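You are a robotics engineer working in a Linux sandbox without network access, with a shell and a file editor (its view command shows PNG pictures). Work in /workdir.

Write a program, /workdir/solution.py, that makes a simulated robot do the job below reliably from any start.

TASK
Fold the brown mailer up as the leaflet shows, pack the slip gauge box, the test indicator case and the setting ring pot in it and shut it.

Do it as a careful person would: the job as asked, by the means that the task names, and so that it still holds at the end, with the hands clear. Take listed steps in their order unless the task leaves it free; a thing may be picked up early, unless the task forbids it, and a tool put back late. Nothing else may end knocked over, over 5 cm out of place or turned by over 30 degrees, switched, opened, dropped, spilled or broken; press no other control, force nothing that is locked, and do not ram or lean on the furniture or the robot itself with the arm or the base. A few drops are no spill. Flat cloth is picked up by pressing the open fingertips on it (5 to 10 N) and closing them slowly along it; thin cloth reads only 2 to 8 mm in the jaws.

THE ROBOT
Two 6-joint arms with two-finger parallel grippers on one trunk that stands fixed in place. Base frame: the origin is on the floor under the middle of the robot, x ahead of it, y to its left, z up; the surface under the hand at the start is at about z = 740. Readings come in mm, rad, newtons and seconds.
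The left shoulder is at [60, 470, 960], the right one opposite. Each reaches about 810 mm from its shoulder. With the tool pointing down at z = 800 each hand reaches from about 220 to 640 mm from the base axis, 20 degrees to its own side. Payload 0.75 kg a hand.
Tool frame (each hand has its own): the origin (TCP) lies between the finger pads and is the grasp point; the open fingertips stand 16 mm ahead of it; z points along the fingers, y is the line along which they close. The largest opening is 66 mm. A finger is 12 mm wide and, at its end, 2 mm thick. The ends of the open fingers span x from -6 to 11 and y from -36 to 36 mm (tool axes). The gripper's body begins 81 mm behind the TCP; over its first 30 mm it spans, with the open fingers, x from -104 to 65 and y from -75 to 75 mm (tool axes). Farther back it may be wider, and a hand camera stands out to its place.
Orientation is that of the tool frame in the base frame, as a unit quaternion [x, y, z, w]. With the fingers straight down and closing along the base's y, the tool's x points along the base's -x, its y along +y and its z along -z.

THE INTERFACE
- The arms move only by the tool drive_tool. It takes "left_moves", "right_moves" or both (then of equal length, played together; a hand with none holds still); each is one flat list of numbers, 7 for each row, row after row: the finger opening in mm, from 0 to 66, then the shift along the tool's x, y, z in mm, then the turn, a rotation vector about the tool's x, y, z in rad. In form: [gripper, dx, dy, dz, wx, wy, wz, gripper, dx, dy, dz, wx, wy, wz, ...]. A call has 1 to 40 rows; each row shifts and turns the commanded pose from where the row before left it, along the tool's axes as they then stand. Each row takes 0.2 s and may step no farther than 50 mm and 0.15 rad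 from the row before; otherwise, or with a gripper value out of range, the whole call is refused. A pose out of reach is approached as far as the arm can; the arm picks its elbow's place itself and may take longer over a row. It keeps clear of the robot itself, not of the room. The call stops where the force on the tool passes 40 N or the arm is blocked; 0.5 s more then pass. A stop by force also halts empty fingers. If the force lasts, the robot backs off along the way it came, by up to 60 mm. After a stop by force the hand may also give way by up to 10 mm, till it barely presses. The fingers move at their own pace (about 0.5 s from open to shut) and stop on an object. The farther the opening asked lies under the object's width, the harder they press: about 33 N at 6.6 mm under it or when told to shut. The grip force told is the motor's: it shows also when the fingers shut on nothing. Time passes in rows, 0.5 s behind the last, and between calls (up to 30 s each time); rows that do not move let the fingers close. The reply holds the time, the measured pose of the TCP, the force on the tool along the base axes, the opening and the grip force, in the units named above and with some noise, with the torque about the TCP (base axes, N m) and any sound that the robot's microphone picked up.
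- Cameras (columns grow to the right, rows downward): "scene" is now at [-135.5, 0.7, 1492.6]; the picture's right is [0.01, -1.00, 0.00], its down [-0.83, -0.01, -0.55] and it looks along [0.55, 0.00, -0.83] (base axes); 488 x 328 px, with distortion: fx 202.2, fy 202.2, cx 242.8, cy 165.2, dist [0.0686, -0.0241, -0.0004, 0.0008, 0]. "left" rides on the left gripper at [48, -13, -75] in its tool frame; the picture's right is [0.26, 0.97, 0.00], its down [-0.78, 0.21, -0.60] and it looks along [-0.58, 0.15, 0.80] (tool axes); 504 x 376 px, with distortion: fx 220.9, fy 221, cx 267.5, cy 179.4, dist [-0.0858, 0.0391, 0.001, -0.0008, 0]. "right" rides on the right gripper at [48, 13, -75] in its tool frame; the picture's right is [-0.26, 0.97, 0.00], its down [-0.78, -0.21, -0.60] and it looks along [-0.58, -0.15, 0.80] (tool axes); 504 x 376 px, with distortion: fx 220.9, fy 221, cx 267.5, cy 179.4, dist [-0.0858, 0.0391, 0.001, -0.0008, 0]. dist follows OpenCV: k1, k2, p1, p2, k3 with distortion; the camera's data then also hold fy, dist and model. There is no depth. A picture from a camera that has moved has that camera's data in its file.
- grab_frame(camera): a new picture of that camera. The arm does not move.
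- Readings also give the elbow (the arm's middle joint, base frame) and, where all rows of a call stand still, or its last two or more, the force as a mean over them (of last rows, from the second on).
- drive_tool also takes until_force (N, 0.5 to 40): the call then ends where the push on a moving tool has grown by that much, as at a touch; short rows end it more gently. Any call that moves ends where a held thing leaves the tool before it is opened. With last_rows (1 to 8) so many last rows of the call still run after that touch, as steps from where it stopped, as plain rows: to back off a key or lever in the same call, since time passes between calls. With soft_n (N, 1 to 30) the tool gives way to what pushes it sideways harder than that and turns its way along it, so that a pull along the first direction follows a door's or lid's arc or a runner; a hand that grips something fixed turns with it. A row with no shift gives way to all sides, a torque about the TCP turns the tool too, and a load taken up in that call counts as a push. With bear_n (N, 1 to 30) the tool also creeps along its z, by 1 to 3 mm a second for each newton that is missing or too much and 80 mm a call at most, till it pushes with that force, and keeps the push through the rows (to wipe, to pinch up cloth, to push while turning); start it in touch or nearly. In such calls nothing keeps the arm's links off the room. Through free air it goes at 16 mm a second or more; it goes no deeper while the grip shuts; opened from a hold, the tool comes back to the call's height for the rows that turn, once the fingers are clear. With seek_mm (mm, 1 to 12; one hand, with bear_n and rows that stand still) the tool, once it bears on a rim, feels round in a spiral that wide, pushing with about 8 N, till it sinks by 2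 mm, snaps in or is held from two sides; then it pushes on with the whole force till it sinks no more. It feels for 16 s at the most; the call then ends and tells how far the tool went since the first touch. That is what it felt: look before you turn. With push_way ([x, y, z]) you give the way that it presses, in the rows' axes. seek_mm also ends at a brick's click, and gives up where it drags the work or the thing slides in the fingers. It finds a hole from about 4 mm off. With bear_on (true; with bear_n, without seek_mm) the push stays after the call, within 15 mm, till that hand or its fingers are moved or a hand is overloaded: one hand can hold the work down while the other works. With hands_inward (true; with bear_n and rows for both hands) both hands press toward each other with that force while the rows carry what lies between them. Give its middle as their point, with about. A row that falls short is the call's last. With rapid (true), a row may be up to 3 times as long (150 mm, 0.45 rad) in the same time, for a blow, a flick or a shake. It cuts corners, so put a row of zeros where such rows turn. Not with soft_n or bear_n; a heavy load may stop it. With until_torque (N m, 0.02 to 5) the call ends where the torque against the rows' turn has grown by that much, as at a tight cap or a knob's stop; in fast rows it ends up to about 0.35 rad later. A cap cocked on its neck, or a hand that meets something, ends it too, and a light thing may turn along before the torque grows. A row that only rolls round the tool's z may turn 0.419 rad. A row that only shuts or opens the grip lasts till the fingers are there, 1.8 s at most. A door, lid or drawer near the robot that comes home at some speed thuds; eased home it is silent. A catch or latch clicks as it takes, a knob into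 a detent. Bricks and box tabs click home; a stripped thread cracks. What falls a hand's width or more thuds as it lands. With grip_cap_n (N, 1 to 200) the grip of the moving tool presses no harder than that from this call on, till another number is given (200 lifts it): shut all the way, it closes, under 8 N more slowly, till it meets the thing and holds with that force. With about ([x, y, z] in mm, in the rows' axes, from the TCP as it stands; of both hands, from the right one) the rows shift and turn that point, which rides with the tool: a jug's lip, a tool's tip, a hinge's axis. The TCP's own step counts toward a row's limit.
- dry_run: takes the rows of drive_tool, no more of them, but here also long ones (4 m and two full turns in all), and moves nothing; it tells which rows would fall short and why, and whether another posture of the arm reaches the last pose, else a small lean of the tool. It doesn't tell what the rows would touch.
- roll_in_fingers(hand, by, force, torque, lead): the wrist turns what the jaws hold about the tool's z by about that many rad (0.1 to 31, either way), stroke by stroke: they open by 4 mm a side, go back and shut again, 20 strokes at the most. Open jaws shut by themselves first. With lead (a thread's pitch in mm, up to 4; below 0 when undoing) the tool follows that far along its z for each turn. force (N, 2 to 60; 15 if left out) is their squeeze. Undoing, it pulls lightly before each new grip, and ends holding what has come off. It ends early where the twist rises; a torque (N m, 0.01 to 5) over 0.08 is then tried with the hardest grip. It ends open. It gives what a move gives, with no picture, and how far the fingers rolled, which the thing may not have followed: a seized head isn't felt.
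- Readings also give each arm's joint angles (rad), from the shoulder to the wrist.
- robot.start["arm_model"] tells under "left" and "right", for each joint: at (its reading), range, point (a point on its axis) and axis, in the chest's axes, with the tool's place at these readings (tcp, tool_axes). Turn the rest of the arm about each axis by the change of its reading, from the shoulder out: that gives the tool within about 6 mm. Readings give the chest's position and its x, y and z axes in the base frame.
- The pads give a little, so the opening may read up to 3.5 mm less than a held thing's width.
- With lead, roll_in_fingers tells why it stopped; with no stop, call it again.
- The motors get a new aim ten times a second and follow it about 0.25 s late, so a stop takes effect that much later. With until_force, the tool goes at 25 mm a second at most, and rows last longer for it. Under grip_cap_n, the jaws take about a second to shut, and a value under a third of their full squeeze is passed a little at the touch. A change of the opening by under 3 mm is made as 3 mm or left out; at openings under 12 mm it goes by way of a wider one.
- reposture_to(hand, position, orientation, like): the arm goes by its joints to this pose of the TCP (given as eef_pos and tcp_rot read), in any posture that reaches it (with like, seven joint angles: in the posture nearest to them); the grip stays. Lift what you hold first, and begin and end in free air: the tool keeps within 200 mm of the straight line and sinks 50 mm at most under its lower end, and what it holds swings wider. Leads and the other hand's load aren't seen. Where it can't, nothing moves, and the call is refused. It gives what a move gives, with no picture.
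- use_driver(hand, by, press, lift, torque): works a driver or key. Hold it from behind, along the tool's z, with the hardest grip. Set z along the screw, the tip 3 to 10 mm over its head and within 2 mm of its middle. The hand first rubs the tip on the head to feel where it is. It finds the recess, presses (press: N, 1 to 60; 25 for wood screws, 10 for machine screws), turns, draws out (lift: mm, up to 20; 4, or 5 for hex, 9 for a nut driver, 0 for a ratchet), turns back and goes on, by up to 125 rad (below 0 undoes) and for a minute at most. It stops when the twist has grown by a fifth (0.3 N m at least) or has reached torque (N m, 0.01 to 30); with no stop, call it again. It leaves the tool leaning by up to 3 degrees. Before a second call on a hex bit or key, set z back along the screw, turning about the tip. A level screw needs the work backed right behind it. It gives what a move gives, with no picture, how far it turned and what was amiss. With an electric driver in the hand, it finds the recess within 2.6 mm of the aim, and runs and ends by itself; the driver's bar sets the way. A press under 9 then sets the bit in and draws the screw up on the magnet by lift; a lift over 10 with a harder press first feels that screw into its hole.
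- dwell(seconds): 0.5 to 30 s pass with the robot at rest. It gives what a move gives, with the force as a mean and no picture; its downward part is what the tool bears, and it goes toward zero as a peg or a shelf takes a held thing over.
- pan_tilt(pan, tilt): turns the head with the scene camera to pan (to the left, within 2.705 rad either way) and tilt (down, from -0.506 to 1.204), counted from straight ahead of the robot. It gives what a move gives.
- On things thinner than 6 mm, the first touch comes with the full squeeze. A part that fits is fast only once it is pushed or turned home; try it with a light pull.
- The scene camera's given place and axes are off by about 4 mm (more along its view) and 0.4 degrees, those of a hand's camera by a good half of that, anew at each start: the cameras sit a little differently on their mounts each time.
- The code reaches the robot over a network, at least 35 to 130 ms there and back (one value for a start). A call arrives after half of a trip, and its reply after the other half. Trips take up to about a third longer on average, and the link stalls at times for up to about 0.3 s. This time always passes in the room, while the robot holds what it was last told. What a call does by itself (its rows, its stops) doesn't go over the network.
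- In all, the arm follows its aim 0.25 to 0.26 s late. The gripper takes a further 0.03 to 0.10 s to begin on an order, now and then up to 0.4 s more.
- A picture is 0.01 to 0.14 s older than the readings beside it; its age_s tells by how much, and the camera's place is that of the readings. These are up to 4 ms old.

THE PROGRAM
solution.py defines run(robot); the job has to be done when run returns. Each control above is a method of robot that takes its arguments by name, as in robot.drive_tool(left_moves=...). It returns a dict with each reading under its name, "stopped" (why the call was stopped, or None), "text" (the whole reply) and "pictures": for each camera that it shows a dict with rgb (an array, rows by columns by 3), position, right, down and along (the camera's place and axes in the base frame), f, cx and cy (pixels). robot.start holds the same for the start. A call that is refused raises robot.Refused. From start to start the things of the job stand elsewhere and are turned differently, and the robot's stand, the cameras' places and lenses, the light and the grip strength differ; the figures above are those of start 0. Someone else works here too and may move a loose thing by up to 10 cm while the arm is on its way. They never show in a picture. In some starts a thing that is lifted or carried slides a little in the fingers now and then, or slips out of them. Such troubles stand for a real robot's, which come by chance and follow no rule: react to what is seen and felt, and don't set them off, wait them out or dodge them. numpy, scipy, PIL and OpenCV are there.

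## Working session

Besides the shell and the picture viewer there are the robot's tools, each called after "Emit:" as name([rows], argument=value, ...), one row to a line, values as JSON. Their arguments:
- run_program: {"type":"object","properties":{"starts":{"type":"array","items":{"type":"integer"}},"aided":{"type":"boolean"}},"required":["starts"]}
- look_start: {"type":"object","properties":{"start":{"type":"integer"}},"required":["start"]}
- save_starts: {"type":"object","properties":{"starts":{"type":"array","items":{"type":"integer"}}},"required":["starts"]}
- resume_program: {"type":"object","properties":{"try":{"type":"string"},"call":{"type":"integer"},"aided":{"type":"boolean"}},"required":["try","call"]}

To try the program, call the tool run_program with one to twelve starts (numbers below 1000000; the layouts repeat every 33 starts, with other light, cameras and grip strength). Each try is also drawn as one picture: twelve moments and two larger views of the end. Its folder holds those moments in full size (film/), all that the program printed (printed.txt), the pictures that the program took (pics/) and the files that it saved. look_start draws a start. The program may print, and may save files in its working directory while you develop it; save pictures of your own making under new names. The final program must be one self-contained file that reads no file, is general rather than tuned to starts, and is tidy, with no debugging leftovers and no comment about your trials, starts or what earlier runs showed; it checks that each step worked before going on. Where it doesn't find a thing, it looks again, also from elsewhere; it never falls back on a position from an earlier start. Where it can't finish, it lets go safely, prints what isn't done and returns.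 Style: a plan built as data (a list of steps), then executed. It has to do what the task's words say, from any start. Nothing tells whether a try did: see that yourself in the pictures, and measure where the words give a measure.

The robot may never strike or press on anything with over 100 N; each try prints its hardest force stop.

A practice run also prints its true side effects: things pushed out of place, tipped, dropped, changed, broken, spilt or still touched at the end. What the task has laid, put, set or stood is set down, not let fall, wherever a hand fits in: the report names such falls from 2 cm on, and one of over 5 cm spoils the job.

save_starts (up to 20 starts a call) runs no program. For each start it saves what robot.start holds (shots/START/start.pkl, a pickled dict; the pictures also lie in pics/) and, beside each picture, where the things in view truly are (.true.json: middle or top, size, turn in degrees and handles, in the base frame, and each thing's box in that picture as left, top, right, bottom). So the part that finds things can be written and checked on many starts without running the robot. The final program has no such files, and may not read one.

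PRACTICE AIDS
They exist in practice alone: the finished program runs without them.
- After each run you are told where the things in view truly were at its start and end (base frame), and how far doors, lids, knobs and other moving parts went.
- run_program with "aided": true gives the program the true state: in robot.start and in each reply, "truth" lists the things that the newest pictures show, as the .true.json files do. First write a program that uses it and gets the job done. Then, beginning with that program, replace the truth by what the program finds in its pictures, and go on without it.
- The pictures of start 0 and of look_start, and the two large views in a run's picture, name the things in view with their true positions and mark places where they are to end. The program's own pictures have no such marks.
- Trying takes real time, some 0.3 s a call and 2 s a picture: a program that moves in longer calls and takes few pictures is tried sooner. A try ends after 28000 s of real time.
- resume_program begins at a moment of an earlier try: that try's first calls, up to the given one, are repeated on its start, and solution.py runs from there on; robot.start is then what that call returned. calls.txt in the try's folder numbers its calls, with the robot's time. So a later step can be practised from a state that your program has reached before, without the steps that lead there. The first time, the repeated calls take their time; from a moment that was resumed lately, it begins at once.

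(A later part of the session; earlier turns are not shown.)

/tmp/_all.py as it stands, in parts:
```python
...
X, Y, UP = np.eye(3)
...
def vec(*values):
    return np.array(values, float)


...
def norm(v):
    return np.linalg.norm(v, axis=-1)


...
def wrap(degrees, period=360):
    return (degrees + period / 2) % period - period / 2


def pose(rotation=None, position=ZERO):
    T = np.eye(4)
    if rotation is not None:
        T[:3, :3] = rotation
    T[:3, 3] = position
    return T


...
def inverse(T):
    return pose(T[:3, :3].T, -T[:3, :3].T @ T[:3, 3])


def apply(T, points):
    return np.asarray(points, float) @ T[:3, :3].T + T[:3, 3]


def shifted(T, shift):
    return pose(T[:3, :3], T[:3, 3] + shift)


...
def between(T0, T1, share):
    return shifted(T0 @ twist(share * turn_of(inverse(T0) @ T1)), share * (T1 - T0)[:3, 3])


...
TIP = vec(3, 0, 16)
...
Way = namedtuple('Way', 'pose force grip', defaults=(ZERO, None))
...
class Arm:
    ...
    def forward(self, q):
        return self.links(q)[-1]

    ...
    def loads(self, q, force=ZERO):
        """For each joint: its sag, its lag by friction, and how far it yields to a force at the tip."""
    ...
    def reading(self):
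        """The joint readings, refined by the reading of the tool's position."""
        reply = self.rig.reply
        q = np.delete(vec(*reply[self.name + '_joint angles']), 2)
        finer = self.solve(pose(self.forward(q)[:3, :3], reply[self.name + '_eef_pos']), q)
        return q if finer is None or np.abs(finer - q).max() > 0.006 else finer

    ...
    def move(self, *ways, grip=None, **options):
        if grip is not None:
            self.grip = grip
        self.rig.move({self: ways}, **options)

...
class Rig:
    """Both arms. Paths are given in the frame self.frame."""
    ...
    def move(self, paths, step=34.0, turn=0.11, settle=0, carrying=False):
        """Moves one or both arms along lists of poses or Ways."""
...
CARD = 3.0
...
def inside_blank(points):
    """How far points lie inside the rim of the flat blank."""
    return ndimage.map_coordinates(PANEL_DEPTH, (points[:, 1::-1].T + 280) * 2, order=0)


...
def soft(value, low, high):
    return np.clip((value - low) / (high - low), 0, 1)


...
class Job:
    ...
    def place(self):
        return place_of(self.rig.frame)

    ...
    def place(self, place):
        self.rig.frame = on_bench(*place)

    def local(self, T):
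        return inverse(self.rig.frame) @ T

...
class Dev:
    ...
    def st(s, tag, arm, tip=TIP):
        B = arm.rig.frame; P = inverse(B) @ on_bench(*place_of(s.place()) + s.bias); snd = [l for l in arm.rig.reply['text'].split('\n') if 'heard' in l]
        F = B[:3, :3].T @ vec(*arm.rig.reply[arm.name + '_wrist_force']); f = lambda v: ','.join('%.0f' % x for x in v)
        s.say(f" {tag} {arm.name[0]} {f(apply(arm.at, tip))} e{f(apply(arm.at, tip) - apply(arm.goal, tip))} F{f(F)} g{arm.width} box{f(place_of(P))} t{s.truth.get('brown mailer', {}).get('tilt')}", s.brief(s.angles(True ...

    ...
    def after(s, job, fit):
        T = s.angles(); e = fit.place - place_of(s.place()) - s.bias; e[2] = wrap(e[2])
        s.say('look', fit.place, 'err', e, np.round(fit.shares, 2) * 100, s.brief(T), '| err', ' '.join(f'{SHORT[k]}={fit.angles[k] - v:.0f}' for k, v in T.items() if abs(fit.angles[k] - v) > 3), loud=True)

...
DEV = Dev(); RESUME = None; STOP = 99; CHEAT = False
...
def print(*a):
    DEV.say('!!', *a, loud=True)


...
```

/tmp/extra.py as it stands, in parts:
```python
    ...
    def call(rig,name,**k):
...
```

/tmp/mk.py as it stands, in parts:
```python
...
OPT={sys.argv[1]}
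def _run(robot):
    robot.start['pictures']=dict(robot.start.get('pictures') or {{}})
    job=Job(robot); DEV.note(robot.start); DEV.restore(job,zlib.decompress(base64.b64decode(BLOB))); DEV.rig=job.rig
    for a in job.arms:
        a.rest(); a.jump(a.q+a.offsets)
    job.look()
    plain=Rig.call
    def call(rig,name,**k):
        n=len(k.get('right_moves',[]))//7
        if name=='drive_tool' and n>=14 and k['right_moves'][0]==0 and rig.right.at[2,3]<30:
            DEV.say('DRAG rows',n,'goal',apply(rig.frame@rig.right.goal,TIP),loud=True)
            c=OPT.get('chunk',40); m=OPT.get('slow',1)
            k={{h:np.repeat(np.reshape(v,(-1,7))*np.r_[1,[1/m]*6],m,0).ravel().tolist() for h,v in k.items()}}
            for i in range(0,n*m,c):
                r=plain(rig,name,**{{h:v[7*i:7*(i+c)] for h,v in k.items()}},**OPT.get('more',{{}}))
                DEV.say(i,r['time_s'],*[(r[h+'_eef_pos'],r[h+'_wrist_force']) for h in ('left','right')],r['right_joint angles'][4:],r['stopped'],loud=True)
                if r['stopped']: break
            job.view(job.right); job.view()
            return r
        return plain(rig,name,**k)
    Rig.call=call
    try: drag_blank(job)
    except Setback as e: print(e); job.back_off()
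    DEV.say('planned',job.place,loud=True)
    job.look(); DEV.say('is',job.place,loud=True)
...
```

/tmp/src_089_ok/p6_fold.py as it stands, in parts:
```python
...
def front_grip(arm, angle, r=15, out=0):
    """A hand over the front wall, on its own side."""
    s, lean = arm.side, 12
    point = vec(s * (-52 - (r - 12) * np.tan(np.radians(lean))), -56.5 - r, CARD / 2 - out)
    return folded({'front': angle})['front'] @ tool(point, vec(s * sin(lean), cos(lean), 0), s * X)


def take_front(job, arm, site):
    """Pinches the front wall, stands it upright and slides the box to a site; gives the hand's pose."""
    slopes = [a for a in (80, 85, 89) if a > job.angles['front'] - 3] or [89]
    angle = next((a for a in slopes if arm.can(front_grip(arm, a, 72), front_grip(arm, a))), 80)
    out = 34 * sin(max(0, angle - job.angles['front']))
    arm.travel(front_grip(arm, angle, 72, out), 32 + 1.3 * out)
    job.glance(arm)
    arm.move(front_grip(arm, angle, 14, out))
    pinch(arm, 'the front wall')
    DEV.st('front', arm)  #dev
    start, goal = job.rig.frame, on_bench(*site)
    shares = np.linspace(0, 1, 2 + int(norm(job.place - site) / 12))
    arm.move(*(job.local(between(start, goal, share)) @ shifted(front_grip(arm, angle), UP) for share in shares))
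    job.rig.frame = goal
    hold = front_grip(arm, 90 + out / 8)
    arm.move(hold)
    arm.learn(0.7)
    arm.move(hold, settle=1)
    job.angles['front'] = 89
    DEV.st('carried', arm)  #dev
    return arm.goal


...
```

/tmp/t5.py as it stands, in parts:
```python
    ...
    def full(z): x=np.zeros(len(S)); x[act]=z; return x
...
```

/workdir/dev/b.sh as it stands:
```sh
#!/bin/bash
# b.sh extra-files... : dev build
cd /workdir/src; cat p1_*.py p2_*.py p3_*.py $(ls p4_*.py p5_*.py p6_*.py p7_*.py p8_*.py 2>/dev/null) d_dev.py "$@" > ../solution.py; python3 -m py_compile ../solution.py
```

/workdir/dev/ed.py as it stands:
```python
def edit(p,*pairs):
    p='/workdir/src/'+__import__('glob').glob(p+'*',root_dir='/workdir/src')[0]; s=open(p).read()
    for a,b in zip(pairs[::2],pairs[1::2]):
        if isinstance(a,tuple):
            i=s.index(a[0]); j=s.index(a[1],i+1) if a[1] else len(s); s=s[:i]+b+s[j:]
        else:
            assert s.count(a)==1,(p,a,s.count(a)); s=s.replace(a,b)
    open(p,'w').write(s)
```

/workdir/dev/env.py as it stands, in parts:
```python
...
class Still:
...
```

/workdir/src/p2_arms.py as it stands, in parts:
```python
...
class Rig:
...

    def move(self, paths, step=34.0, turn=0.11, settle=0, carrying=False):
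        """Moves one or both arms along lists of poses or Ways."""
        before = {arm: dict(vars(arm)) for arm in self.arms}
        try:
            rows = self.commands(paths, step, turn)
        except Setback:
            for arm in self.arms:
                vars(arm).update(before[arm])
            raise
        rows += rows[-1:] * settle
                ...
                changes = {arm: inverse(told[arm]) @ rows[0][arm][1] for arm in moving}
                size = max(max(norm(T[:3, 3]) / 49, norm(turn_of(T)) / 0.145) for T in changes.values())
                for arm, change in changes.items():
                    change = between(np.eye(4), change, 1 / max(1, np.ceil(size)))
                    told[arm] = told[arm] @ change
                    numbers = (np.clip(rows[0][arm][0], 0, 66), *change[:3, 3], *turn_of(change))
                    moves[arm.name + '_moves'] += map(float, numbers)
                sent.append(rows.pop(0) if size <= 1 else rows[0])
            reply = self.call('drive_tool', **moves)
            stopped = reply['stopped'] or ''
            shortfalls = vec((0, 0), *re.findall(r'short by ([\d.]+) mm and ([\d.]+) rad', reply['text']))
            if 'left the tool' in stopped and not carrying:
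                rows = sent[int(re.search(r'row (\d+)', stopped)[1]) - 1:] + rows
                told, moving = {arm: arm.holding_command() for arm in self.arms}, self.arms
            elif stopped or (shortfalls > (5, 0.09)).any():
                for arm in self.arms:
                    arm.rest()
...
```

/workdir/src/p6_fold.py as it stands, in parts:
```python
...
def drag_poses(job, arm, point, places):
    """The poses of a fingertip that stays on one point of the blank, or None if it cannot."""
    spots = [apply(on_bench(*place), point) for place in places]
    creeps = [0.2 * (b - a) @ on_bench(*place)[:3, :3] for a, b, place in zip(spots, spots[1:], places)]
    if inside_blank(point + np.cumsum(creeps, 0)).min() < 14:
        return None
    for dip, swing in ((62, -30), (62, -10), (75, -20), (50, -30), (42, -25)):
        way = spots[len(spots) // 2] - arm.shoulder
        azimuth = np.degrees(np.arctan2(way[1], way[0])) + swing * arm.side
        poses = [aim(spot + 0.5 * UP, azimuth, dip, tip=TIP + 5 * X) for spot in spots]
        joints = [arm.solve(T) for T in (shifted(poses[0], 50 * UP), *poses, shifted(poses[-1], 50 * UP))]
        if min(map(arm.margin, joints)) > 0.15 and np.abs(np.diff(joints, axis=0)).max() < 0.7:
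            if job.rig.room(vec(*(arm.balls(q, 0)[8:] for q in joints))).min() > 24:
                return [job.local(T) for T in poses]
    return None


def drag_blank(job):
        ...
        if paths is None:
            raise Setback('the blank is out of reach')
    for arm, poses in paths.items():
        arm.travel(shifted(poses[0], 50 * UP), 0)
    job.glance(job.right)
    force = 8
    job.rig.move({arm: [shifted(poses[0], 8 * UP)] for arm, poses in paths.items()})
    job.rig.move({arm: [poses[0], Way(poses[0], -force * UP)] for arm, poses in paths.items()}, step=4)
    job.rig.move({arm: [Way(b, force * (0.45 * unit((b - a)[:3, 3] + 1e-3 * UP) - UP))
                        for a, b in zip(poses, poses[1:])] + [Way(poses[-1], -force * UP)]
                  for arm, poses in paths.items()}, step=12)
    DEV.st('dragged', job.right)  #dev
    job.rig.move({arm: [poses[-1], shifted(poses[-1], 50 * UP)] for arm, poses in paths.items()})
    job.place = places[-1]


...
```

Emit:
resume_program(try="090_start144", call=101, aided=true)

```text
start 144: the program ran to its end; ended at 197 s after 23 calls; force stops 0; side effects: parcel tray was pushed out of place; picture: runs/093_start144/film.png
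truly, at the start (base frame, mm): brown mailer middle [368.0, -233.0, 741.0], turned -105.0 degrees; slip gauge box middle [490.0, 138.0, 754.0], turned -82.0 degrees; brown mailer inside top [372.0, -234.0, 743.0], turned -105.0 degrees; test indicator case middle [410.0, 133.0, 754.0], turned -91.0 degrees; setting ring pot middle [332.0, 128.0, 754.0], turned -86.0 degrees; outgoing tray middle [410.0, 133.0, 747.0], turned -86.0 degrees; brown mailer front wall middle [288.0, -212.0, 741.0], turned to 0.0 degrees (shut 90.0, open 0.0); brown mailer back wall middle [448.0, -255.0, 741.0], turned to -0.0 degrees (shut 90.0, open 0.0); brown mailer left outer wall middle [401.0, -113.0, 741.0], turned to -0.0 degrees (shut 90.0, open 0.0); brown mailer left front ear middle [321.0, -97.0, 741.0], turned to -0.0 degrees (shut 90.0, open 0.0); brown mailer left wall top middle [409.0, -84.0, 741.0], turned to 0.0 degrees (shut 90.0, open 0.0); brown mailer left back ear middle [478.0, -139.0, 741.0], turned to 0.0 degrees (shut 90.0, open 0.0); brown mailer left inner wall middle [416.0, -56.0, 741.0], turned to 0.0 degrees (shut 90.0, open 0.0); brown mailer right outer wall middle [335.0, -354.0, 741.0], turned to -0.0 degrees (shut 90.0, open 0.0); brown mailer right front ear middle [258.0, -327.0, 741.0], turned to -0.0 degrees (shut 90.0, open 0.0); brown mailer right back ear middle [415.0, -370.0, 741.0], turned to 0.0 degrees (shut 90.0, open 0.0)
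truly, at the end (base frame, mm): brown mailer middle [392.0, -50.0, 742.0], turned -150.0 degrees; slip gauge box middle [396.0, 359.0, 754.0], turned -87.0 degrees; brown mailer inside top [394.0, -54.0, 743.0], turned -150.0 degrees; test indicator case middle [316.0, 360.0, 754.0], turned -96.0 degrees; setting ring pot middle [238.0, 362.0, 754.0], turned -91.0 degrees; brown mailer right back ear middle [330.0, -181.0, 742.0], turned to 0.0 degrees (shut 90.0, open 0.0); brown mailer front wall middle [351.0, 21.0, 742.0], turned to -0.0 degrees (shut 90.0, open 0.0); brown mailer right lid wing middle [384.0, -247.0, 742.0], turned to 0.0 degrees (shut 90.0, open 0.0); brown mailer left front ear middle [455.0, 80.0, 742.0], turned to -0.0 degrees (shut 90.0, open 0.0); brown mailer back wall middle [434.0, -122.0, 742.0], turned to -0.0 degrees (shut 90.0, open 0.0); brown mailer right outer wall middle [284.0, -113.0, 742.0], turned to 0.0 degrees (shut 90.0, open 0.0); brown mailer right wall top middle [259.0, -128.0, 742.0], turned to 0.0 degrees (shut 90.0, open 0.0); brown mailer lid middle [475.0, -193.0, 741.0], turned to 0.0 degrees (shut 90.0, open 0.0); brown mailer right inner wall middle [233.0, -143.0, 742.0], turned to 0.0 degrees (shut 90.0, open 0.0); brown mailer left outer wall middle [500.0, 12.0, 742.0], turned to 0.0 degrees (shut 90.0, open 0.0); brown mailer left wall top middle [526.0, 27.0, 742.0], turned to -0.0 degrees (shut 90.0, open 0.0)
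truly, parts that move: brown mailer front wall turns from 90 (shut) to 0 (open) degrees: 0 at the start, 0 to 0 on the way, -0 at the end; brown mailer back wall turns from 90 (shut) to 0 (open) degrees: -0 at the start, -0 to -0 on the way, -0 at the end; brown mailer left outer wall turns from 90 (shut) to 0 (open) degrees: -0 at the start, -0 to -0 on the way, 0 at the end; brown mailer left front ear turns from 90 (shut) to 0 (open) degrees: -0 at the start, -0 to -0 on the way, -0 at the end; brown mailer left wall top turns from 90 (shut) to 0 (open) degrees: 0 at the start, 0 to 0 on the way, -0 at the end; brown mailer left back ear turns from 90 (shut) to 0 (open) degrees: 0 at the start, 0 to 0 on the way, 0 at the end; brown mailer left inner wall turns from 90 (shut) to 0 (open) degrees: 0 at the start, 0 to 0.1 on the way, 0 at the end; brown mailer right outer wall turns from 90 (shut) to 0 (open) degrees: -0 at the start, -0 to -0 on the way, 0 at the end
112 look [ 360.8 -182.3 -120.4] err [-0.6  0.6 -0.3] [95. 90. 85.]  | err 
115 glance [ 0.4 -0.  -0.1] [96.] 221 true [ 0.6 -0.6  0.3]
117 DRAG rows 22 goal [ 403.6 -219.9  745.8]
118 0 189.3 ([441.6, 70.8, 759.2], [4.1, -2.9, 1.1]) ([407.0, -232.3, 761.4], [-2.7, -3.4, 14.7]) [1.211, 0.236, -1.691] None
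120  dragged r 15,59,5 e5,3,-1 F4,-1,15 g0.0 box-124,-43,-30 t0 
121 planned [ 402.  -26. -164.]
127 look [ 387.4  -53.6 -149.7] err [1.  0.3 0.4] [96. 94. 92.]  | err 
127 is [ 387.4  -53.6 -149.7]
127 real 166 s, cpu 2 s, pics 9
```

```bash
cd /workdir && cat > /tmp/t.py <<'E'
exec(open('/workdir/dev/env.py').read())
rows=[]
for d in sorted(glob.glob('/workdir/runs/08[479]_*')+glob.glob('/workdir/runs/092*')):
    L=pickle.load(open(d+'/log.pkl','rb')); log={l[0]:l for l in L['log']}
    for _,line in L['lines']:
        if ' dragged ' in line:
            n=int(line.split()[0]); r0,r1=log[n-1][3],log[n][3]
            before=[s for s in L['snaps'] if s[0]<=n][-1]; after=[s for s in L['snaps'] if s[0]>n]
            if not after: continue
            b,a=pickle.loads(before[2]),pickle.loads(after[0][2])
            for i,h in enumerate(('left','right')):
                if h+'_moves' in log[n][2]:
                    P=[]
                    for r in (r0,r1):
                        rig=Rig(Still(r)); arm=rig.arms[i]; P.append(apply(arm.forward(arm.reading()+b['arms'][i]['offsets']),TIP+5*X))
                    p0,p1=apply(inverse(b['frame']),P[0]),apply(inverse(a['frame']),P[1])
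                    rows.append((inside_blank(p1[None])[0],inside_blank(p0[None])[0],norm((p1-p0)[:2]),norm((P[1]-P[0])[:2]),len(log[n][2][h+'_moves'])//7,d[-12:],n,h,p0[:2].round(),p1[:2].round()))
rows.sort(key=lambda r:r[0])
for r in rows[:22]: print('in %.0f (from %.0f) creep %.0f of %.0f rows %d'%r[:5],*r[5:])
R=np.array([r[:5] for r in rows]); k=R[:,3]>60
print(np.percentile(R[k,2]/R[k,3],[10,50,75,90,97,100])*100)
E
python3 /tmp/t.py
```

```text
in 0 (from 35) creep 51 of 137 rows 19 084_start101 105 right [ 95. 173.] [123. 130.]
in 0 (from 28) creep 65 of 203 rows 24 089_start122 96 right [181.  -0.] [159. -62.]
in 0 (from 35) creep 53 of 126 rows 25 084_start100 111 right [ 96. 172.] [104. 120.]
in 2 (from 34) creep 38 of 126 rows 20 084_start106 109 right [ 97. 170.] [118. 139.]
in 2 (from 28) creep 42 of 76 rows 13 089_start130 96 left [181.   1.] [209.  32.]
in 4 (from 28) creep 55 of 147 rows 15 087_start117 94 right [181.   0.] [158. -50.]
in 7 (from 33) creep 34 of 124 rows 17 084_start104 118 right [ 96. 174.] [117. 146.]
in 8 (from 34) creep 35 of 154 rows 20 087_start111 110 right [ 95. 174.] [113. 143.]
in 11 (from 36) creep 30 of 110 rows 17 089_start128 109 right [ 94. 172.] [114. 150.]
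in 13 (from 35) creep 33 of 102 rows 21 084_start108 96 right [ 95. 173.] [106. 142.]
in 14 (from 30) creep 28 of 91 rows 17 084_start110 102 left [ 61. -80.] [ 84. -96.]
in 14 (from 28) creep 16 of 73 rows 15 087_start117 94 left [-181.   -1.] [-195.    7.]
in 14 (from 40) creep 72 of 149 rows 22 089_start127 96 right [ 56. 191.] [ 89. 127.]
in 14 (from 28) creep 17 of 78 rows 8 084_start103 96 left [-182.    3.] [-194.   15.]
in 15 (from 35) creep 34 of 185 rows 24 084_start103 109 right [ 96. 172.] [102. 139.]
in 15 (from 34) creep 35 of 142 rows 29 087_start118 96 right [ 97. 172.] [ 99. 137.]
in 15 (from 35) creep 32 of 106 rows 19 084_start100 124 right [ 95. 173.] [103. 142.]
in 16 (from 39) creep 69 of 162 rows 24 084_start109 96 right [ 57. 190.] [ 92. 131.]
in 16 (from 28) creep 12 of 73 rows 11 087_start112 96 left [-181.   -0.] [-193.    2.]
in 16 (from 59) creep 53 of 238 rows 29 087_start118 96 left [-129.   -1.] [-166.   38.]
in 18 (from 58) creep 52 of 220 rows 27 087_start121 96 left [-130.   -2.] [-166.   36.]
in 18 (from 30) creep 15 of 77 rows 8 087_start120 95 left [-179.   -1.] [-191.    9.]
[11.  19.9 28.3 38.2 47.  69.4]
```

```bash
cd /workdir && python3 - <<'E'
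s=open('/tmp/mk.py').read()
s=s.replace("    plain=Rig.call\n","""    plain=Rig.call
    if OPT.get('force'):
        global drag_poses,inside_blank
        dp=drag_poses; inside_blank=lambda p:np.full(len(p),99)
        drag_poses=lambda job,arm,point,places: dp(job,arm,point,places) if arm is job.left or tuple(point[:2])==(95,172) else None
""")
open('/tmp/mk.py','w').write(s)
E
python3 /tmp/mk.py "dict(force=1)"
```

```text
(no output)
```

Emit:
resume_program(try="090_start144", call=101)

```text
start 144: the program ran to its end; ended at 203 s after 28 calls; force stops 1, the hardest at 49 N; side effects: parcel tray was pushed out of place; picture: runs/094_start144/film.png
truly, at the start (base frame, mm): brown mailer middle [368.0, -233.0, 741.0], turned -105.0 degrees; slip gauge box middle [490.0, 138.0, 754.0], turned -82.0 degrees; brown mailer inside top [372.0, -234.0, 743.0], turned -105.0 degrees; test indicator case middle [410.0, 133.0, 754.0], turned -91.0 degrees; setting ring pot middle [332.0, 128.0, 754.0], turned -86.0 degrees; outgoing tray middle [410.0, 133.0, 747.0], turned -86.0 degrees; brown mailer front wall middle [288.0, -212.0, 741.0], turned to 0.0 degrees (shut 90.0, open 0.0); brown mailer back wall middle [448.0, -255.0, 741.0], turned to -0.0 degrees (shut 90.0, open 0.0); brown mailer left outer wall middle [401.0, -113.0, 741.0], turned to -0.0 degrees (shut 90.0, open 0.0); brown mailer left front ear middle [321.0, -97.0, 741.0], turned to -0.0 degrees (shut 90.0, open 0.0); brown mailer left wall top middle [409.0, -84.0, 741.0], turned to 0.0 degrees (shut 90.0, open 0.0); brown mailer left back ear middle [478.0, -139.0, 741.0], turned to 0.0 degrees (shut 90.0, open 0.0); brown mailer left inner wall middle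 [416.0, -56.0, 741.0], turned to 0.0 degrees (shut 90.0, open 0.0); brown mailer right outer wall middle [335.0, -354.0, 741.0], turned to -0.0 degrees (shut 90.0, open 0.0); brown mailer right front ear middle [258.0, -327.0, 741.0], turned to -0.0 degrees (shut 90.0, open 0.0); brown mailer right back ear middle [415.0, -370.0, 741.0], turned to 0.0 degrees (shut 90.0, open 0.0)
truly, at the end (base frame, mm): brown mailer middle [400.0, -63.0, 742.0], turned -154.0 degrees; slip gauge box middle [396.0, 359.0, 754.0], turned -87.0 degrees; brown mailer inside top [402.0, -66.0, 743.0], turned -154.0 degrees; test indicator case middle [316.0, 360.0, 754.0], turned -96.0 degrees; setting ring pot middle [238.0, 362.0, 754.0], turned -91.0 degrees; brown mailer front wall middle [363.0, 11.0, 742.0], turned to 0.0 degrees (shut 90.0, open 0.0); brown mailer right lid wing middle [378.0, -258.0, 742.0], turned to 0.0 degrees (shut 90.0, open 0.0); brown mailer right outer wall middle [288.0, -118.0, 742.0], turned to -0.0 degrees (shut 90.0, open 0.0); brown mailer right front ear middle [257.0, -42.0, 742.0], turned to 0.1 degrees (shut 90.0, open 0.0); brown mailer back wall middle [437.0, -137.0, 742.0], turned to -0.0 degrees (shut 90.0, open 0.0); brown mailer right back ear middle [329.0, -189.0, 742.0], turned to 0.0 degrees (shut 90.0, open 0.0); brown mailer right wall top middle [261.0, -131.0, 741.0], turned to 0.0 degrees (shut 90.0, open 0.0); brown mailer left outer wall middle [512.0, -7.0, 742.0], turned to 0.0 degrees (shut 90.0, open 0.0); brown mailer left front ear middle [471.0, 64.0, 742.0], turned to 0.0 degrees (shut 90.0, open 0.0); brown mailer right inner wall middle [235.0, -144.0, 742.0], turned to 0.0 degrees (shut 90.0, open 0.0); brown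 mailer left wall top middle [539.0, 6.0, 742.0], turned to -0.0 degrees (shut 90.0, open 0.0)
truly, parts that move: brown mailer front wall turns from 90 (shut) to 0 (open) degrees: 0 at the start, 0 to 0 on the way, 0 at the end; brown mailer back wall turns from 90 (shut) to 0 (open) degrees: -0 at the start, -0 to -0 on the way, -0 at the end; brown mailer left outer wall turns from 90 (shut) to 0 (open) degrees: -0 at the start, -0 to -0 on the way, 0 at the end; brown mailer left front ear turns from 90 (shut) to 0 (open) degrees: -0 at the start, -0 to -0 on the way, 0 at the end; brown mailer left wall top turns from 90 (shut) to 0 (open) degrees: 0 at the start, 0 to 0 on the way, -0 at the end; brown mailer left back ear turns from 90 (shut) to 0 (open) degrees: 0 at the start, 0 to 0 on the way, 0 at the end; brown mailer left inner wall turns from 90 (shut) to 0 (open) degrees: 0 at the start, 0 to 0 on the way, 0 at the end; brown mailer right outer wall turns from 90 (shut) to 0 (open) degrees: -0 at the start, -0 to -0 on the way, -0 at the end
112 look [ 360.8 -182.2 -120.4] err [-0.6  0.6 -0.3] [95. 90. 85.]  | err 
115 glance [ 0.6 -0.3  0.1] [97.] 225 true [0. 0. 0.]
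117 DRAG rows 24 goal [ 359.8 -213.5  745.8]
118 0 189.1 ([482.1, 62.6, 760.9], [-3.2, 2.9, 0.7]) ([344.8, -245.3, 757.6], [0.1, 1.9, 1.8]) [1.529, 0.248, -2.07] stopped in row 23 (right hand): the force on the tool passed its limit at 49 N (the readings are from after the stop); the commanded pose is no
120 !! stopped in row 23 (right hand): the force on the tool passed its limit at 49 N (the readings are from after the stop)
124 planned [ 360.8 -182.2 -120.4]
132 look [ 393.2  -65.2 -153.6] err [ 32.4 117.  -33.2] [96. 92. 95.]  | err 
132 is [ 393.2  -65.2 -153.6]
132 real 36 s, cpu 2 s, pics 9
```

```bash
cd /workdir && python3 /tmp/mk.py "dict(force=1,more=dict(until_force=22))"
```

```text
(no output)
```

Emit:
resume_program(try="090_start144", call=101)

```text
start 144: the program ran to its end; ended at 204 s after 23 calls; force stops 0; side effects: parcel tray was pushed out of place; picture: runs/095_start144/film.png
truly, at the start (base frame, mm): brown mailer middle [368.0, -233.0, 741.0], turned -105.0 degrees; slip gauge box middle [490.0, 138.0, 754.0], turned -82.0 degrees; brown mailer inside top [372.0, -234.0, 743.0], turned -105.0 degrees; test indicator case middle [410.0, 133.0, 754.0], turned -91.0 degrees; setting ring pot middle [332.0, 128.0, 754.0], turned -86.0 degrees; outgoing tray middle [410.0, 133.0, 747.0], turned -86.0 degrees; brown mailer front wall middle [288.0, -212.0, 741.0], turned to 0.0 degrees (shut 90.0, open 0.0); brown mailer back wall middle [448.0, -255.0, 741.0], turned to -0.0 degrees (shut 90.0, open 0.0); brown mailer left outer wall middle [401.0, -113.0, 741.0], turned to -0.0 degrees (shut 90.0, open 0.0); brown mailer left front ear middle [321.0, -97.0, 741.0], turned to -0.0 degrees (shut 90.0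, open 0.0); brown mailer left wall top middle [409.0, -84.0, 741.0], turned to 0.0 degrees (shut 90.0, open 0.0); brown mailer left back ear middle [478.0, -139.0, 741.0], turned to 0.0 degrees (shut 90.0, open 0.0); brown mailer left inner wall middle [416.0, -56.0, 741.0], turned to 0.0 degrees (shut 90.0, open 0.0); brown mailer right outer wall middle [335.0, -354.0, 741.0], turned to -0.0 degrees (shut 90.0, open 0.0); brown mailer right front ear middle [258.0, -327.0, 741.0], turned to -0.0 degrees (shut 90.0, open 0.0); brown mailer right back ear middle [415.0, -370.0, 741.0], turned to 0.0 degrees (shut 90.0, open 0.0)
truly, at the end (base frame, mm): brown mailer middle [406.0, -38.0, 742.0], turned -157.0 degrees; slip gauge box middle [396.0, 359.0, 754.0], turned -87.0 degrees; brown mailer inside top [408.0, -42.0, 743.0], turned -157.0 degrees; test indicator case middle [316.0, 360.0, 754.0], turned -96.0 degrees; setting ring pot middle [238.0, 362.0, 754.0], turned -91.0 degrees; brown mailer right back ear middle [328.0, -160.0, 742.0], turned to 0.0 degrees (shut 90.0, open 0.0); brown mailer right lid wing middle [373.0, -232.0, 741.0], turned to -0.0 degrees (shut 90.0, open 0.0); brown mailer front wall middle [374.0, 38.0, 742.0], turned to 0.0 degrees (shut 90.0, open 0.0); brown mailer back wall middle [439.0, -115.0, 742.0], turned to -0.0 degrees (shut 90.0, open 0.0); brown mailer lid middle [470.0, -190.0, 741.0], turned to 0.0 degrees (shut 90.0, open 0.0); brown mailer left front ear middle [485.0, 84.0, 742.0], turned to 0.0 degrees (shut 90.0, open 0.0); brown mailer right outer wall middle [291.0, -87.0, 742.0], turned to 0.0 degrees (shut 90.0, open 0.0); brown mailer right wall top middle [264.0, -98.0, 742.0], turned to 0.0 degrees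 (shut 90.0, open 0.0); brown mailer right inner wall middle [237.0, -110.0, 742.0], turned to 0.0 degrees (shut 90.0, open 0.0); brown mailer right front ear middle [264.0, -9.0, 742.0], turned to 0.1 degrees (shut 90.0, open 0.0); brown mailer tuck flap middle [501.0, -261.0, 742.0], turned to 0.0 degrees (shut 90.0, open 0.0)
truly, parts that move: brown mailer front wall turns from 90 (shut) to 0 (open) degrees: 0 at the start, 0 to 0 on the way, 0 at the end; brown mailer back wall turns from 90 (shut) to 0 (open) degrees: -0 at the start, -0 to -0 on the way, -0 at the end; brown mailer left outer wall turns from 90 (shut) to 0 (open) degrees: -0 at the start, -0 to -0 on the way, 0 at the end; brown mailer left front ear turns from 90 (shut) to 0 (open) degrees: -0 at the start, -0 to -0 on the way, 0 at the end; brown mailer left wall top turns from 90 (shut) to 0 (open) degrees: 0 at the start, 0 to 0 on the way, -0 at the end; brown mailer left back ear turns from 90 (shut) to 0 (open) degrees: 0 at the start, 0 to 0 on the way, 0 at the end; brown mailer left inner wall turns from 90 (shut) to 0 (open) degrees: 0 at the start, 0 to 0 on the way, 0 at the end; brown mailer right outer wall turns from 90 (shut) to 0 (open) degrees: -0 at the start, -0 to -0 on the way, 0 at the end
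112 look [ 360.8 -182.2 -120.4] err [-0.6  0.6 -0.3] [95. 90. 85.]  | err 
115 glance [ 0.6 -0.3  0.1] [96.] 227 true [0. 0. 0.]
117 DRAG rows 24 goal [ 359.8 -213.5  745.8]
118 0 196.5 ([491.8, 82.0, 759.3], [2.9, 0.9, 4.1]) ([363.4, -223.3, 760.5], [1.0, 1.0, 10.9]) [1.459, 0.225, -1.965] None
120  dragged r 29,17,5 e1,2,-1 F-1,0,11 g0.0 box0,0,0 tNone 
121 planned [ 402.  -26. -164.]
127 look [ 400.9  -41.2 -157. ] err [ -1.1 -15.2   7. ] [96. 92. 94.]  | err 
127 is [ 400.9  -41.2 -157. ]
127 real 57 s, cpu 1 s, pics 9
```

```bash
cd /workdir && python3 - <<'E'
exec(open('dev/ed.py').read())
edit('p2','''settle=0, carrying=False):
        """Moves one or both arms along lists of poses or Ways."""''','''settle=0, carrying=False, **limits):
        """Moves one or both arms along lists of poses or Ways; limits are drive_tool's own."""''',
"self.call('drive_tool', **moves)","self.call('drive_tool', **moves, **limits)")
edit('p6',"creeps = [0.2 * (b - a)","creeps = [0.28 * (b - a)",
"""    job.rig.move({arm: [Way(b, force * (0.45""","""    # A fingertip that creeps off the card jams on the bench, so the drag ends where the push grows.
    job.rig.move({arm: [Way(b, force * (0.45""",
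"for arm, poses in paths.items()}, step=12)\n    DEV.st('dragged'","for arm, poses in paths.items()}, step=12, until_force=22)\n    DEV.st('dragged'")
E
grep -n "until_force\|0.28 \*\|limits" src/p*.py
python3 - <<'E'
import cv2,numpy as np,glob
fs=sorted(glob.glob('/workdir/runs/090_start138/pics/*_scene.png'))
print([f.split('/')[-1][:3] for f in fs])
out=[]
for f in fs[2:22]:
    i=cv2.resize(cv2.imread(f)[100:240,120:300],(360,280),interpolation=cv2.INTER_CUBIC); cv2.putText(i,f.split('/')[-1][:3],(5,20),0,.7,(0,255,255),2); out.append(i)
cv2.imwrite('/tmp/m.png',np.vstack([np.hstack(out[i:i+5]) for i in range(0,20,5)]))
E
```

```text
src/p2_arms.py:65:        """How far true joint angles are from their limits and from the stretched arm."""
src/p2_arms.py:303:    def move(self, paths, step=34.0, turn=0.11, settle=0, carrying=False, **limits):
src/p2_arms.py:304:        """Moves one or both arms along lists of poses or Ways; limits are drive_tool's own."""
src/p2_arms.py:325:            reply = self.call('drive_tool', **moves, **limits)
src/p6_fold.py:117:    creeps = [0.28 * (b - a) @ on_bench(*place)[:3, :3] for a, b, place in zip(spots, spots[1:], places)]
src/p6_fold.py:167:                  for arm, poses in paths.items()}, step=12, until_force=22)
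['000', '006', '070', '074', '082', '087', '091', '102', '106', '110', '119', '124', '133', '138', '147', '205', '209', '214', '221', '235', '240', '259', '263', '277', '281', '287', '308', '312', '318', '339', '343', '349', '380', '384', '390', '415', '419', '431', '435', '444', '448', '463', '473', '488', '498', '513', '523', '527', '536', '540', '544', '562', '569', '597', '602', '627', '632', '639', '643', '652', '656']
```

View /tmp/m.png

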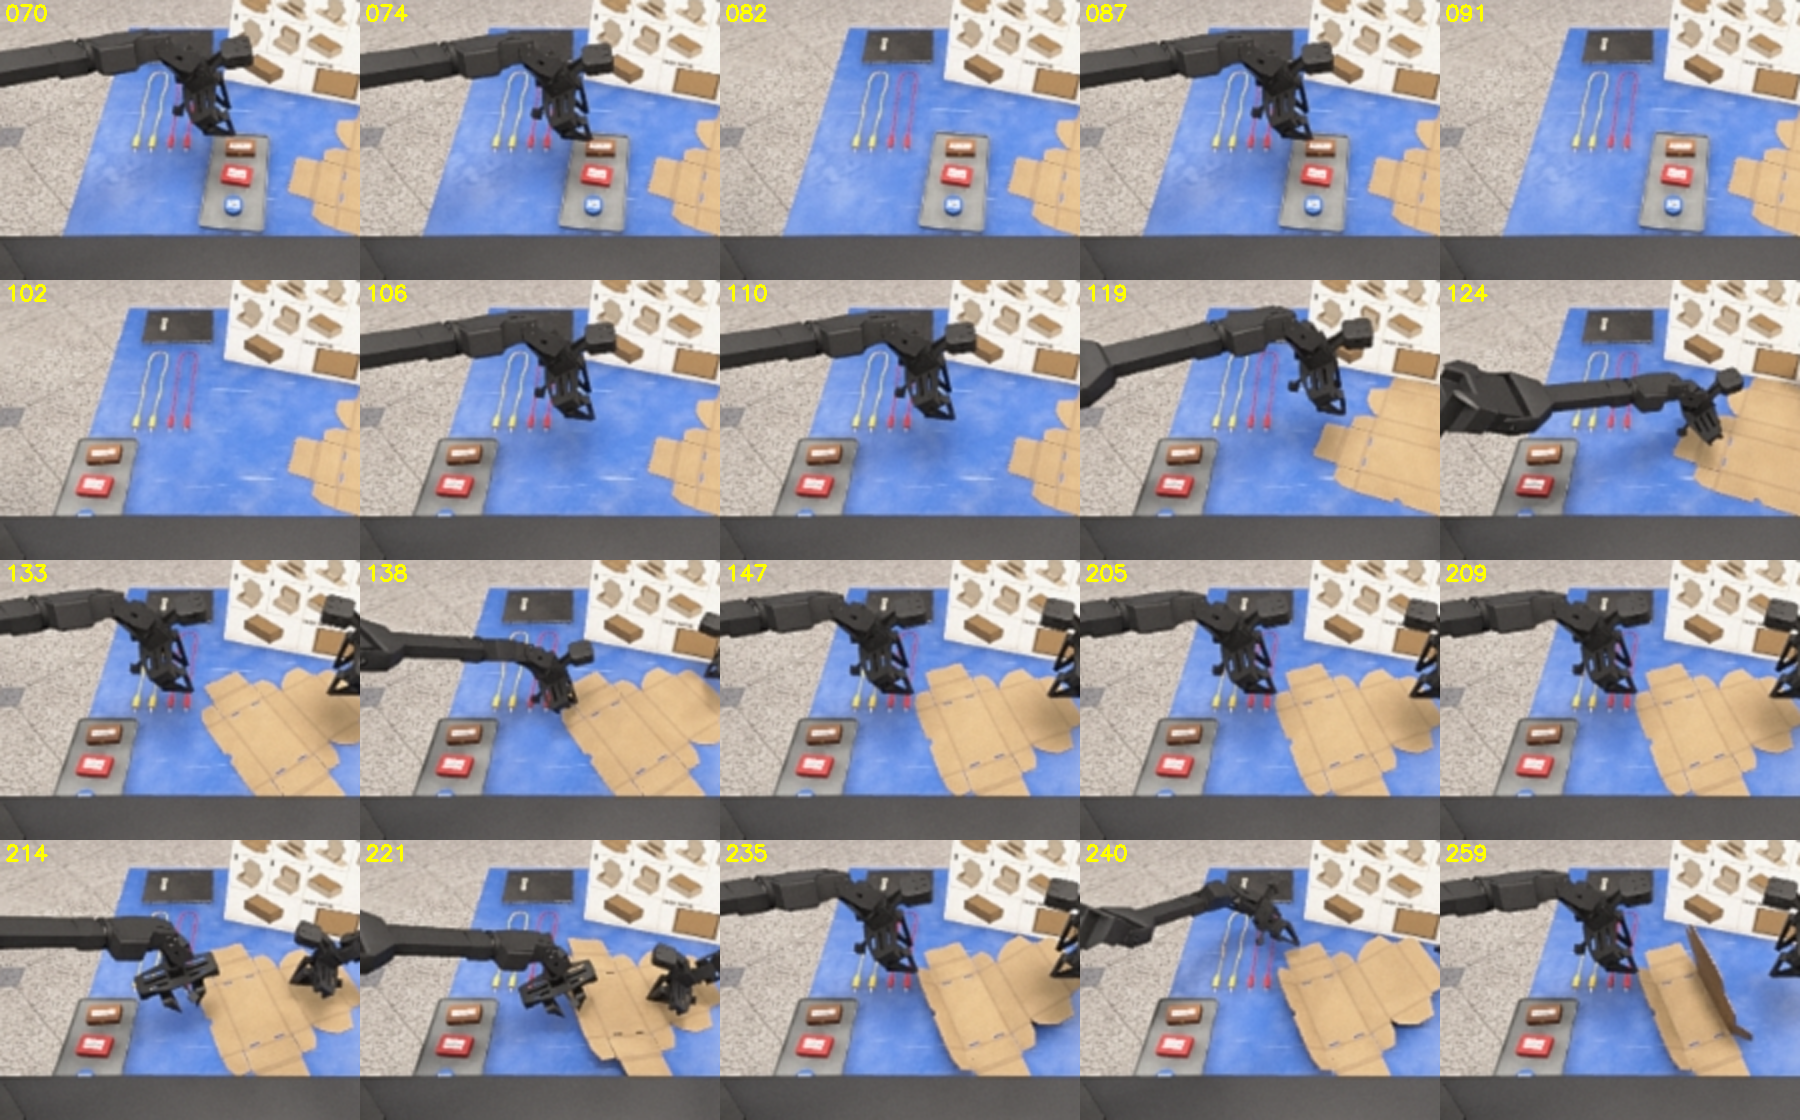

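```bash
cd /workdir && python3 - <<'E'
import cv2,numpy as np,glob
fs=sorted(glob.glob('/workdir/runs/090_start138/pics/*_scene.png'))
out=[]
for f in fs[21:61]:
    i=cv2.resize(cv2.imread(f)[135:205,170:260],(225,175),interpolation=cv2.INTER_CUBIC); cv2.putText(i,f.split('/')[-1][:3],(5,20),0,.7,(0,255,255),2); out.append(i)
cv2.imwrite('/tmp/m.png',np.vstack([np.hstack(out[i:i+8]) for i in range(0,40,8)]))
E
```

```text
(no output)
```

View /tmp/m.png

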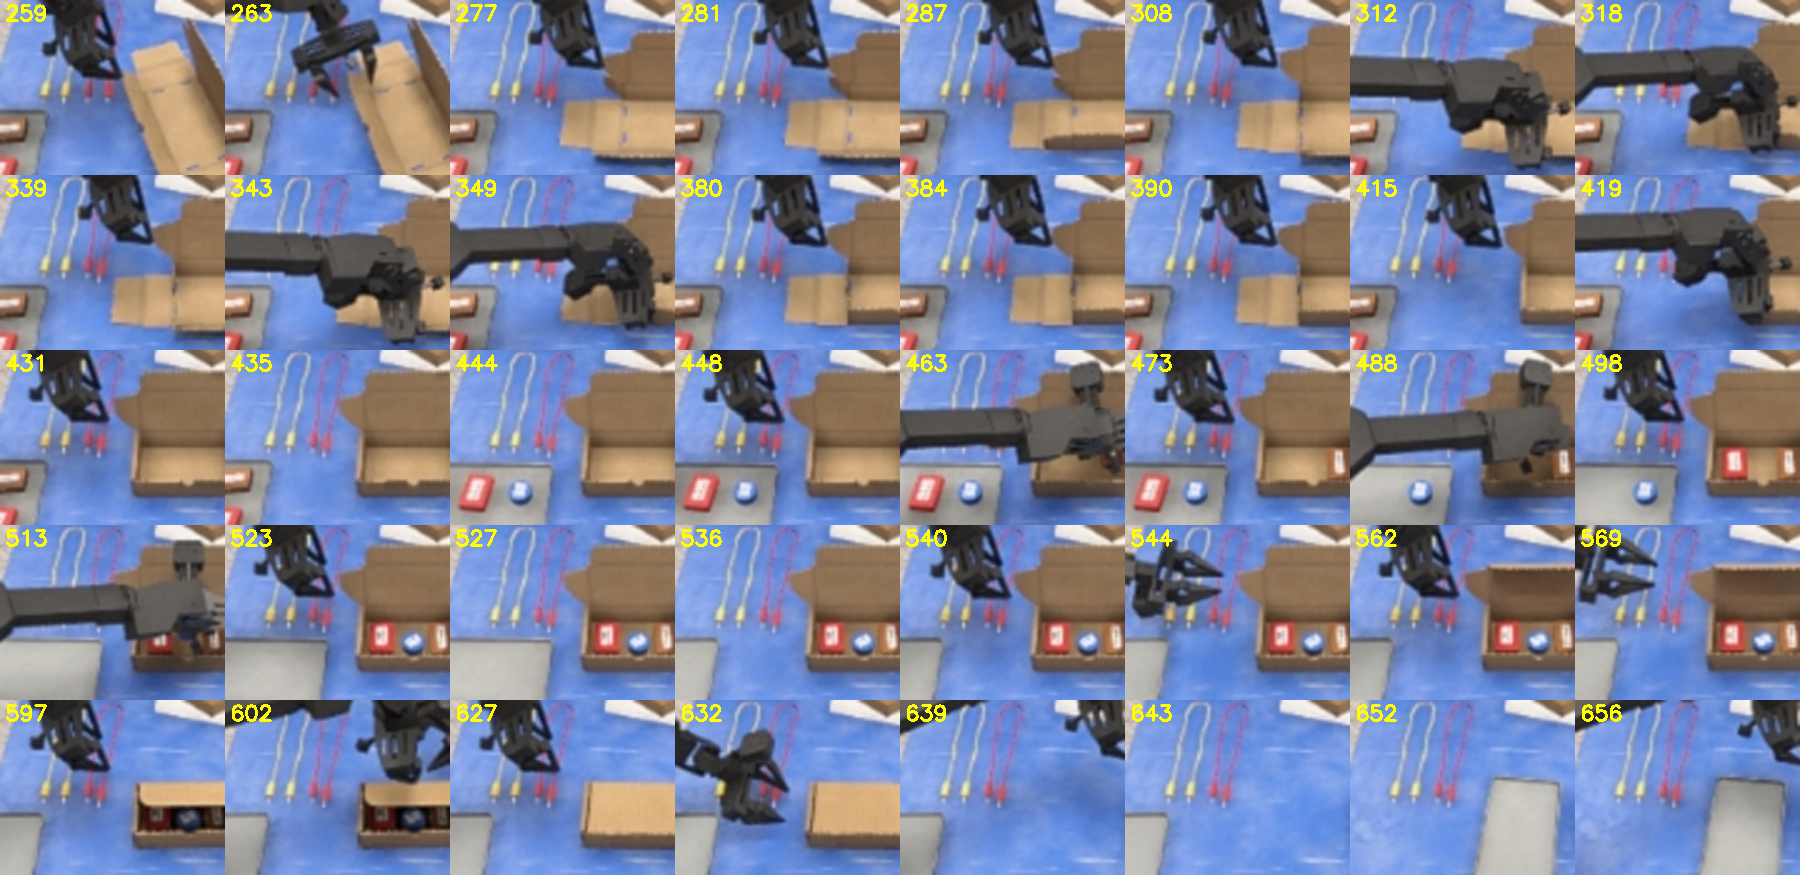

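```bash
cd /workdir && python3 - <<'E'
exec(open('dev/ed.py').read())
edit('p6',"""    arm.move(*(job.local(between(start, goal, share)) @ shifted(front_grip(arm, angle), UP) for share in shares))
""","""    # The shift leads the turn, which keeps the long side walls away from what lies to the left.
    places = (pose(between(start, goal, share)[:3, :3], between(start, goal, share ** 0.4)[:3, 3]) for share in shares)
    arm.move(*(job.local(place) @ shifted(front_grip(arm, angle), UP) for place in places))
""")
edit('p6',"""    places = (pose(between(start, goal, share)[:3, :3], between(start, goal, share ** 0.4)[:3, 3]) for share in shares)
""","""    places = (shifted(between(start, goal, share), (goal - start)[:3, 3] * min(share, 1 - share)) for share in shares)
""","for share in shares)\n    arm.move(*(job.local(place)","for share in shares)\n    arm.move(*(job.local(place)")
s=open('src/p6_fold.py').read()
s=s.replace("""    shares = np.linspace(0, 1, 2 + int(norm(job.place - site) / 12))
    # The shift leads the turn, which keeps the long side walls away from what lies to the left.
    places = (shifted(between(start, goal, share), (goal - start)[:3, 3] * min(share, 1 - share)) for share in shares)
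""","""    # The shift leads the turn, which keeps the long side walls away from what lies to the left.
    lead = (goal - start)[:3, 3] * soft(abs(wrap(site[2] - job.place[2])), 15, 40)
    places = (shifted(between(start, goal, share), lead * min(share, 1 - share))
              for share in np.linspace(0, 1, 2 + int(norm(job.place - site) / 12)))
""")
open('src/p6_fold.py','w').write(s)
s=open('/tmp/mk.py').read()
s=s.replace("dp(job,arm,point,places) if arm is job.left or tuple(point[:2])==(95,172) else None","dp(job,arm,point,places) if arm is job.left else dp(job,arm,vec(108,152,CARD),places) if tuple(point[:2])==(95,172) else None")
s=s.replace("c=OPT.get('chunk',40);","more={{'until_force':k.pop('until_force')}}; c=OPT.get('chunk',40);").replace("**OPT.get('more',{{}})","**more")
open('/tmp/mk.py','w').write(s)
E
grep -n -A16 "^def take_front" src/p6_fold.py | tail -9; python3 /tmp/mk.py "dict(force=1)"
```

```text
329-    pinch(arm, 'the front wall')
330-    DEV.st('front', arm)  #dev
331-    start, goal = job.rig.frame, on_bench(*site)
332-    # The shift leads the turn, which keeps the long side walls away from what lies to the left.
333-    lead = (goal - start)[:3, 3] * soft(abs(wrap(site[2] - job.place[2])), 15, 40)
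334-    places = (shifted(between(start, goal, share), lead * min(share, 1 - share))
335-              for share in np.linspace(0, 1, 2 + int(norm(job.place - site) / 12)))
336-    arm.move(*(job.local(place) @ shifted(front_grip(arm, angle), UP) for place in places))
337-    job.rig.frame = goal
```

Emit:
resume_program(try="090_start144", call=101)

```text
start 144: the program ran to its end; ended at 204 s after 23 calls; force stops 0; side effects: parcel tray was pushed out of place; picture: runs/096_start144/film.png
truly, at the start (base frame, mm): brown mailer middle [368.0, -233.0, 741.0], turned -105.0 degrees; slip gauge box middle [490.0, 138.0, 754.0], turned -82.0 degrees; brown mailer inside top [372.0, -234.0, 743.0], turned -105.0 degrees; test indicator case middle [410.0, 133.0, 754.0], turned -91.0 degrees; setting ring pot middle [332.0, 128.0, 754.0], turned -86.0 degrees; outgoing tray middle [410.0, 133.0, 747.0], turned -86.0 degrees; brown mailer front wall middle [288.0, -212.0, 741.0], turned to 0.0 degrees (shut 90.0, open 0.0); brown mailer back wall middle [448.0, -255.0, 741.0], turned to -0.0 degrees (shut 90.0, open 0.0); brown mailer left outer wall middle [401.0, -113.0, 741.0], turned to -0.0 degrees (shut 90.0, open 0.0); brown mailer left front ear middle [321.0, -97.0, 741.0], turned to -0.0 degrees (shut 90.0, open 0.0); brown mailer left wall top middle [409.0, -84.0, 741.0], turned to 0.0 degrees (shut 90.0, open 0.0); brown mailer left back ear middle [478.0, -139.0, 741.0], turned to 0.0 degrees (shut 90.0, open 0.0); brown mailer left inner wall middle [416.0, -56.0, 741.0], turned to 0.0 degrees (shut 90.0, open 0.0); brown mailer right outer wall middle [335.0, -354.0, 741.0], turned to -0.0 degrees (shut 90.0, open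 0.0); brown mailer right front ear middle [258.0, -327.0, 741.0], turned to -0.0 degrees (shut 90.0, open 0.0); brown mailer right back ear middle [415.0, -370.0, 741.0], turned to 0.0 degrees (shut 90.0, open 0.0)
truly, at the end (base frame, mm): brown mailer middle [406.0, -52.0, 742.0], turned -151.0 degrees; slip gauge box middle [396.0, 359.0, 754.0], turned -87.0 degrees; brown mailer inside top [408.0, -55.0, 743.0], turned -151.0 degrees; test indicator case middle [316.0, 360.0, 754.0], turned -96.0 degrees; setting ring pot middle [238.0, 362.0, 754.0], turned -91.0 degrees; brown mailer right back ear middle [341.0, -181.0, 742.0], turned to -0.0 degrees (shut 90.0, open 0.0); brown mailer front wall middle [366.0, 21.0, 742.0], turned to 0.0 degrees (shut 90.0, open 0.0); brown mailer right lid wing middle [394.0, -248.0, 742.0], turned to 0.0 degrees (shut 90.0, open 0.0); brown mailer right outer wall middle [297.0, -112.0, 742.0], turned to 0.0 degrees (shut 90.0, open 0.0); brown mailer left front ear middle [471.0, 78.0, 742.0], turned to 0.0 degrees (shut 90.0, open 0.0); brown mailer back wall middle [446.0, -124.0, 742.0], turned to -0.1 degrees (shut 90.0, open 0.0); brown mailer right wall top middle [271.0, -127.0, 742.0], turned to 0.0 degrees (shut 90.0, open 0.0); brown mailer right inner wall middle [245.0, -141.0, 742.0], turned to 0.0 degrees (shut 90.0, open 0.0); brown mailer lid middle [486.0, -195.0, 742.0], turned to 0.1 degrees (shut 90.0, open 0.0); brown mailer left outer wall middle [515.0, 9.0, 742.0], turned to 0.0 degrees (shut 90.0, open 0.0); brown mailer right front ear middle [262.0, -38.0, 742.0], turned to 0.1 degrees (shut 90.0, open 0.0)
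truly, parts that move: brown mailer front wall turns from 90 (shut) to 0 (open) degrees: 0 at the start, 0 to 0 on the way, 0 at the end; brown mailer back wall turns from 90 (shut) to 0 (open) degrees: -0 at the start, -0.1 to -0 on the way, -0.1 at the end; brown mailer left outer wall turns from 90 (shut) to 0 (open) degrees: -0 at the start, -0 to -0 on the way, 0 at the end; brown mailer left front ear turns from 90 (shut) to 0 (open) degrees: -0 at the start, -0 to -0 on the way, 0 at the end; brown mailer left wall top turns from 90 (shut) to 0 (open) degrees: 0 at the start, 0 to 0 on the way, -0 at the end; brown mailer left back ear turns from 90 (shut) to 0 (open) degrees: 0 at the start, 0 to 0 on the way, 0 at the end; brown mailer left inner wall turns from 90 (shut) to 0 (open) degrees: 0 at the start, 0 to 0 on the way, 0 at the end; brown mailer right outer wall turns from 90 (shut) to 0 (open) degrees: -0 at the start, -0 to -0 on the way, 0 at the end
112 look [ 360.6 -182.1 -120.4] err [-0.8  0.8 -0.3] [95. 90. 85.]  | err 
115 glance [ 0.7 -0.3  0. ] [96.] 223 true [0. 0. 0.]
117 DRAG rows 23 goal [ 341.5 -197.7  745.8]
118 0 196.1 ([491.6, 80.8, 759.3], [2.4, 0.3, 3.2]) ([346.1, -206.9, 760.5], [0.6, 0.7, 12.5]) [1.464, 0.229, -1.981] None
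120  dragged r 23,-7,5 e0,2,-1 F-1,0,12 g0.0 box0,0,-0 tNone 
121 planned [ 402.  -26. -164.]
127 look [ 401.1  -54.6 -150.9] err [ -0.9 -28.6  13.1] [95. 93. 91.]  | err 
127 is [ 401.1  -54.6 -150.9]
127 real 48 s, cpu 2 s, pics 9
```

```bash
cd /workdir && sed -i 's/vec(108,152,CARD)/vec(150,165,0)/' /tmp/mk.py && python3 /tmp/mk.py "dict(force=1)"
```

```text
(no output)
```

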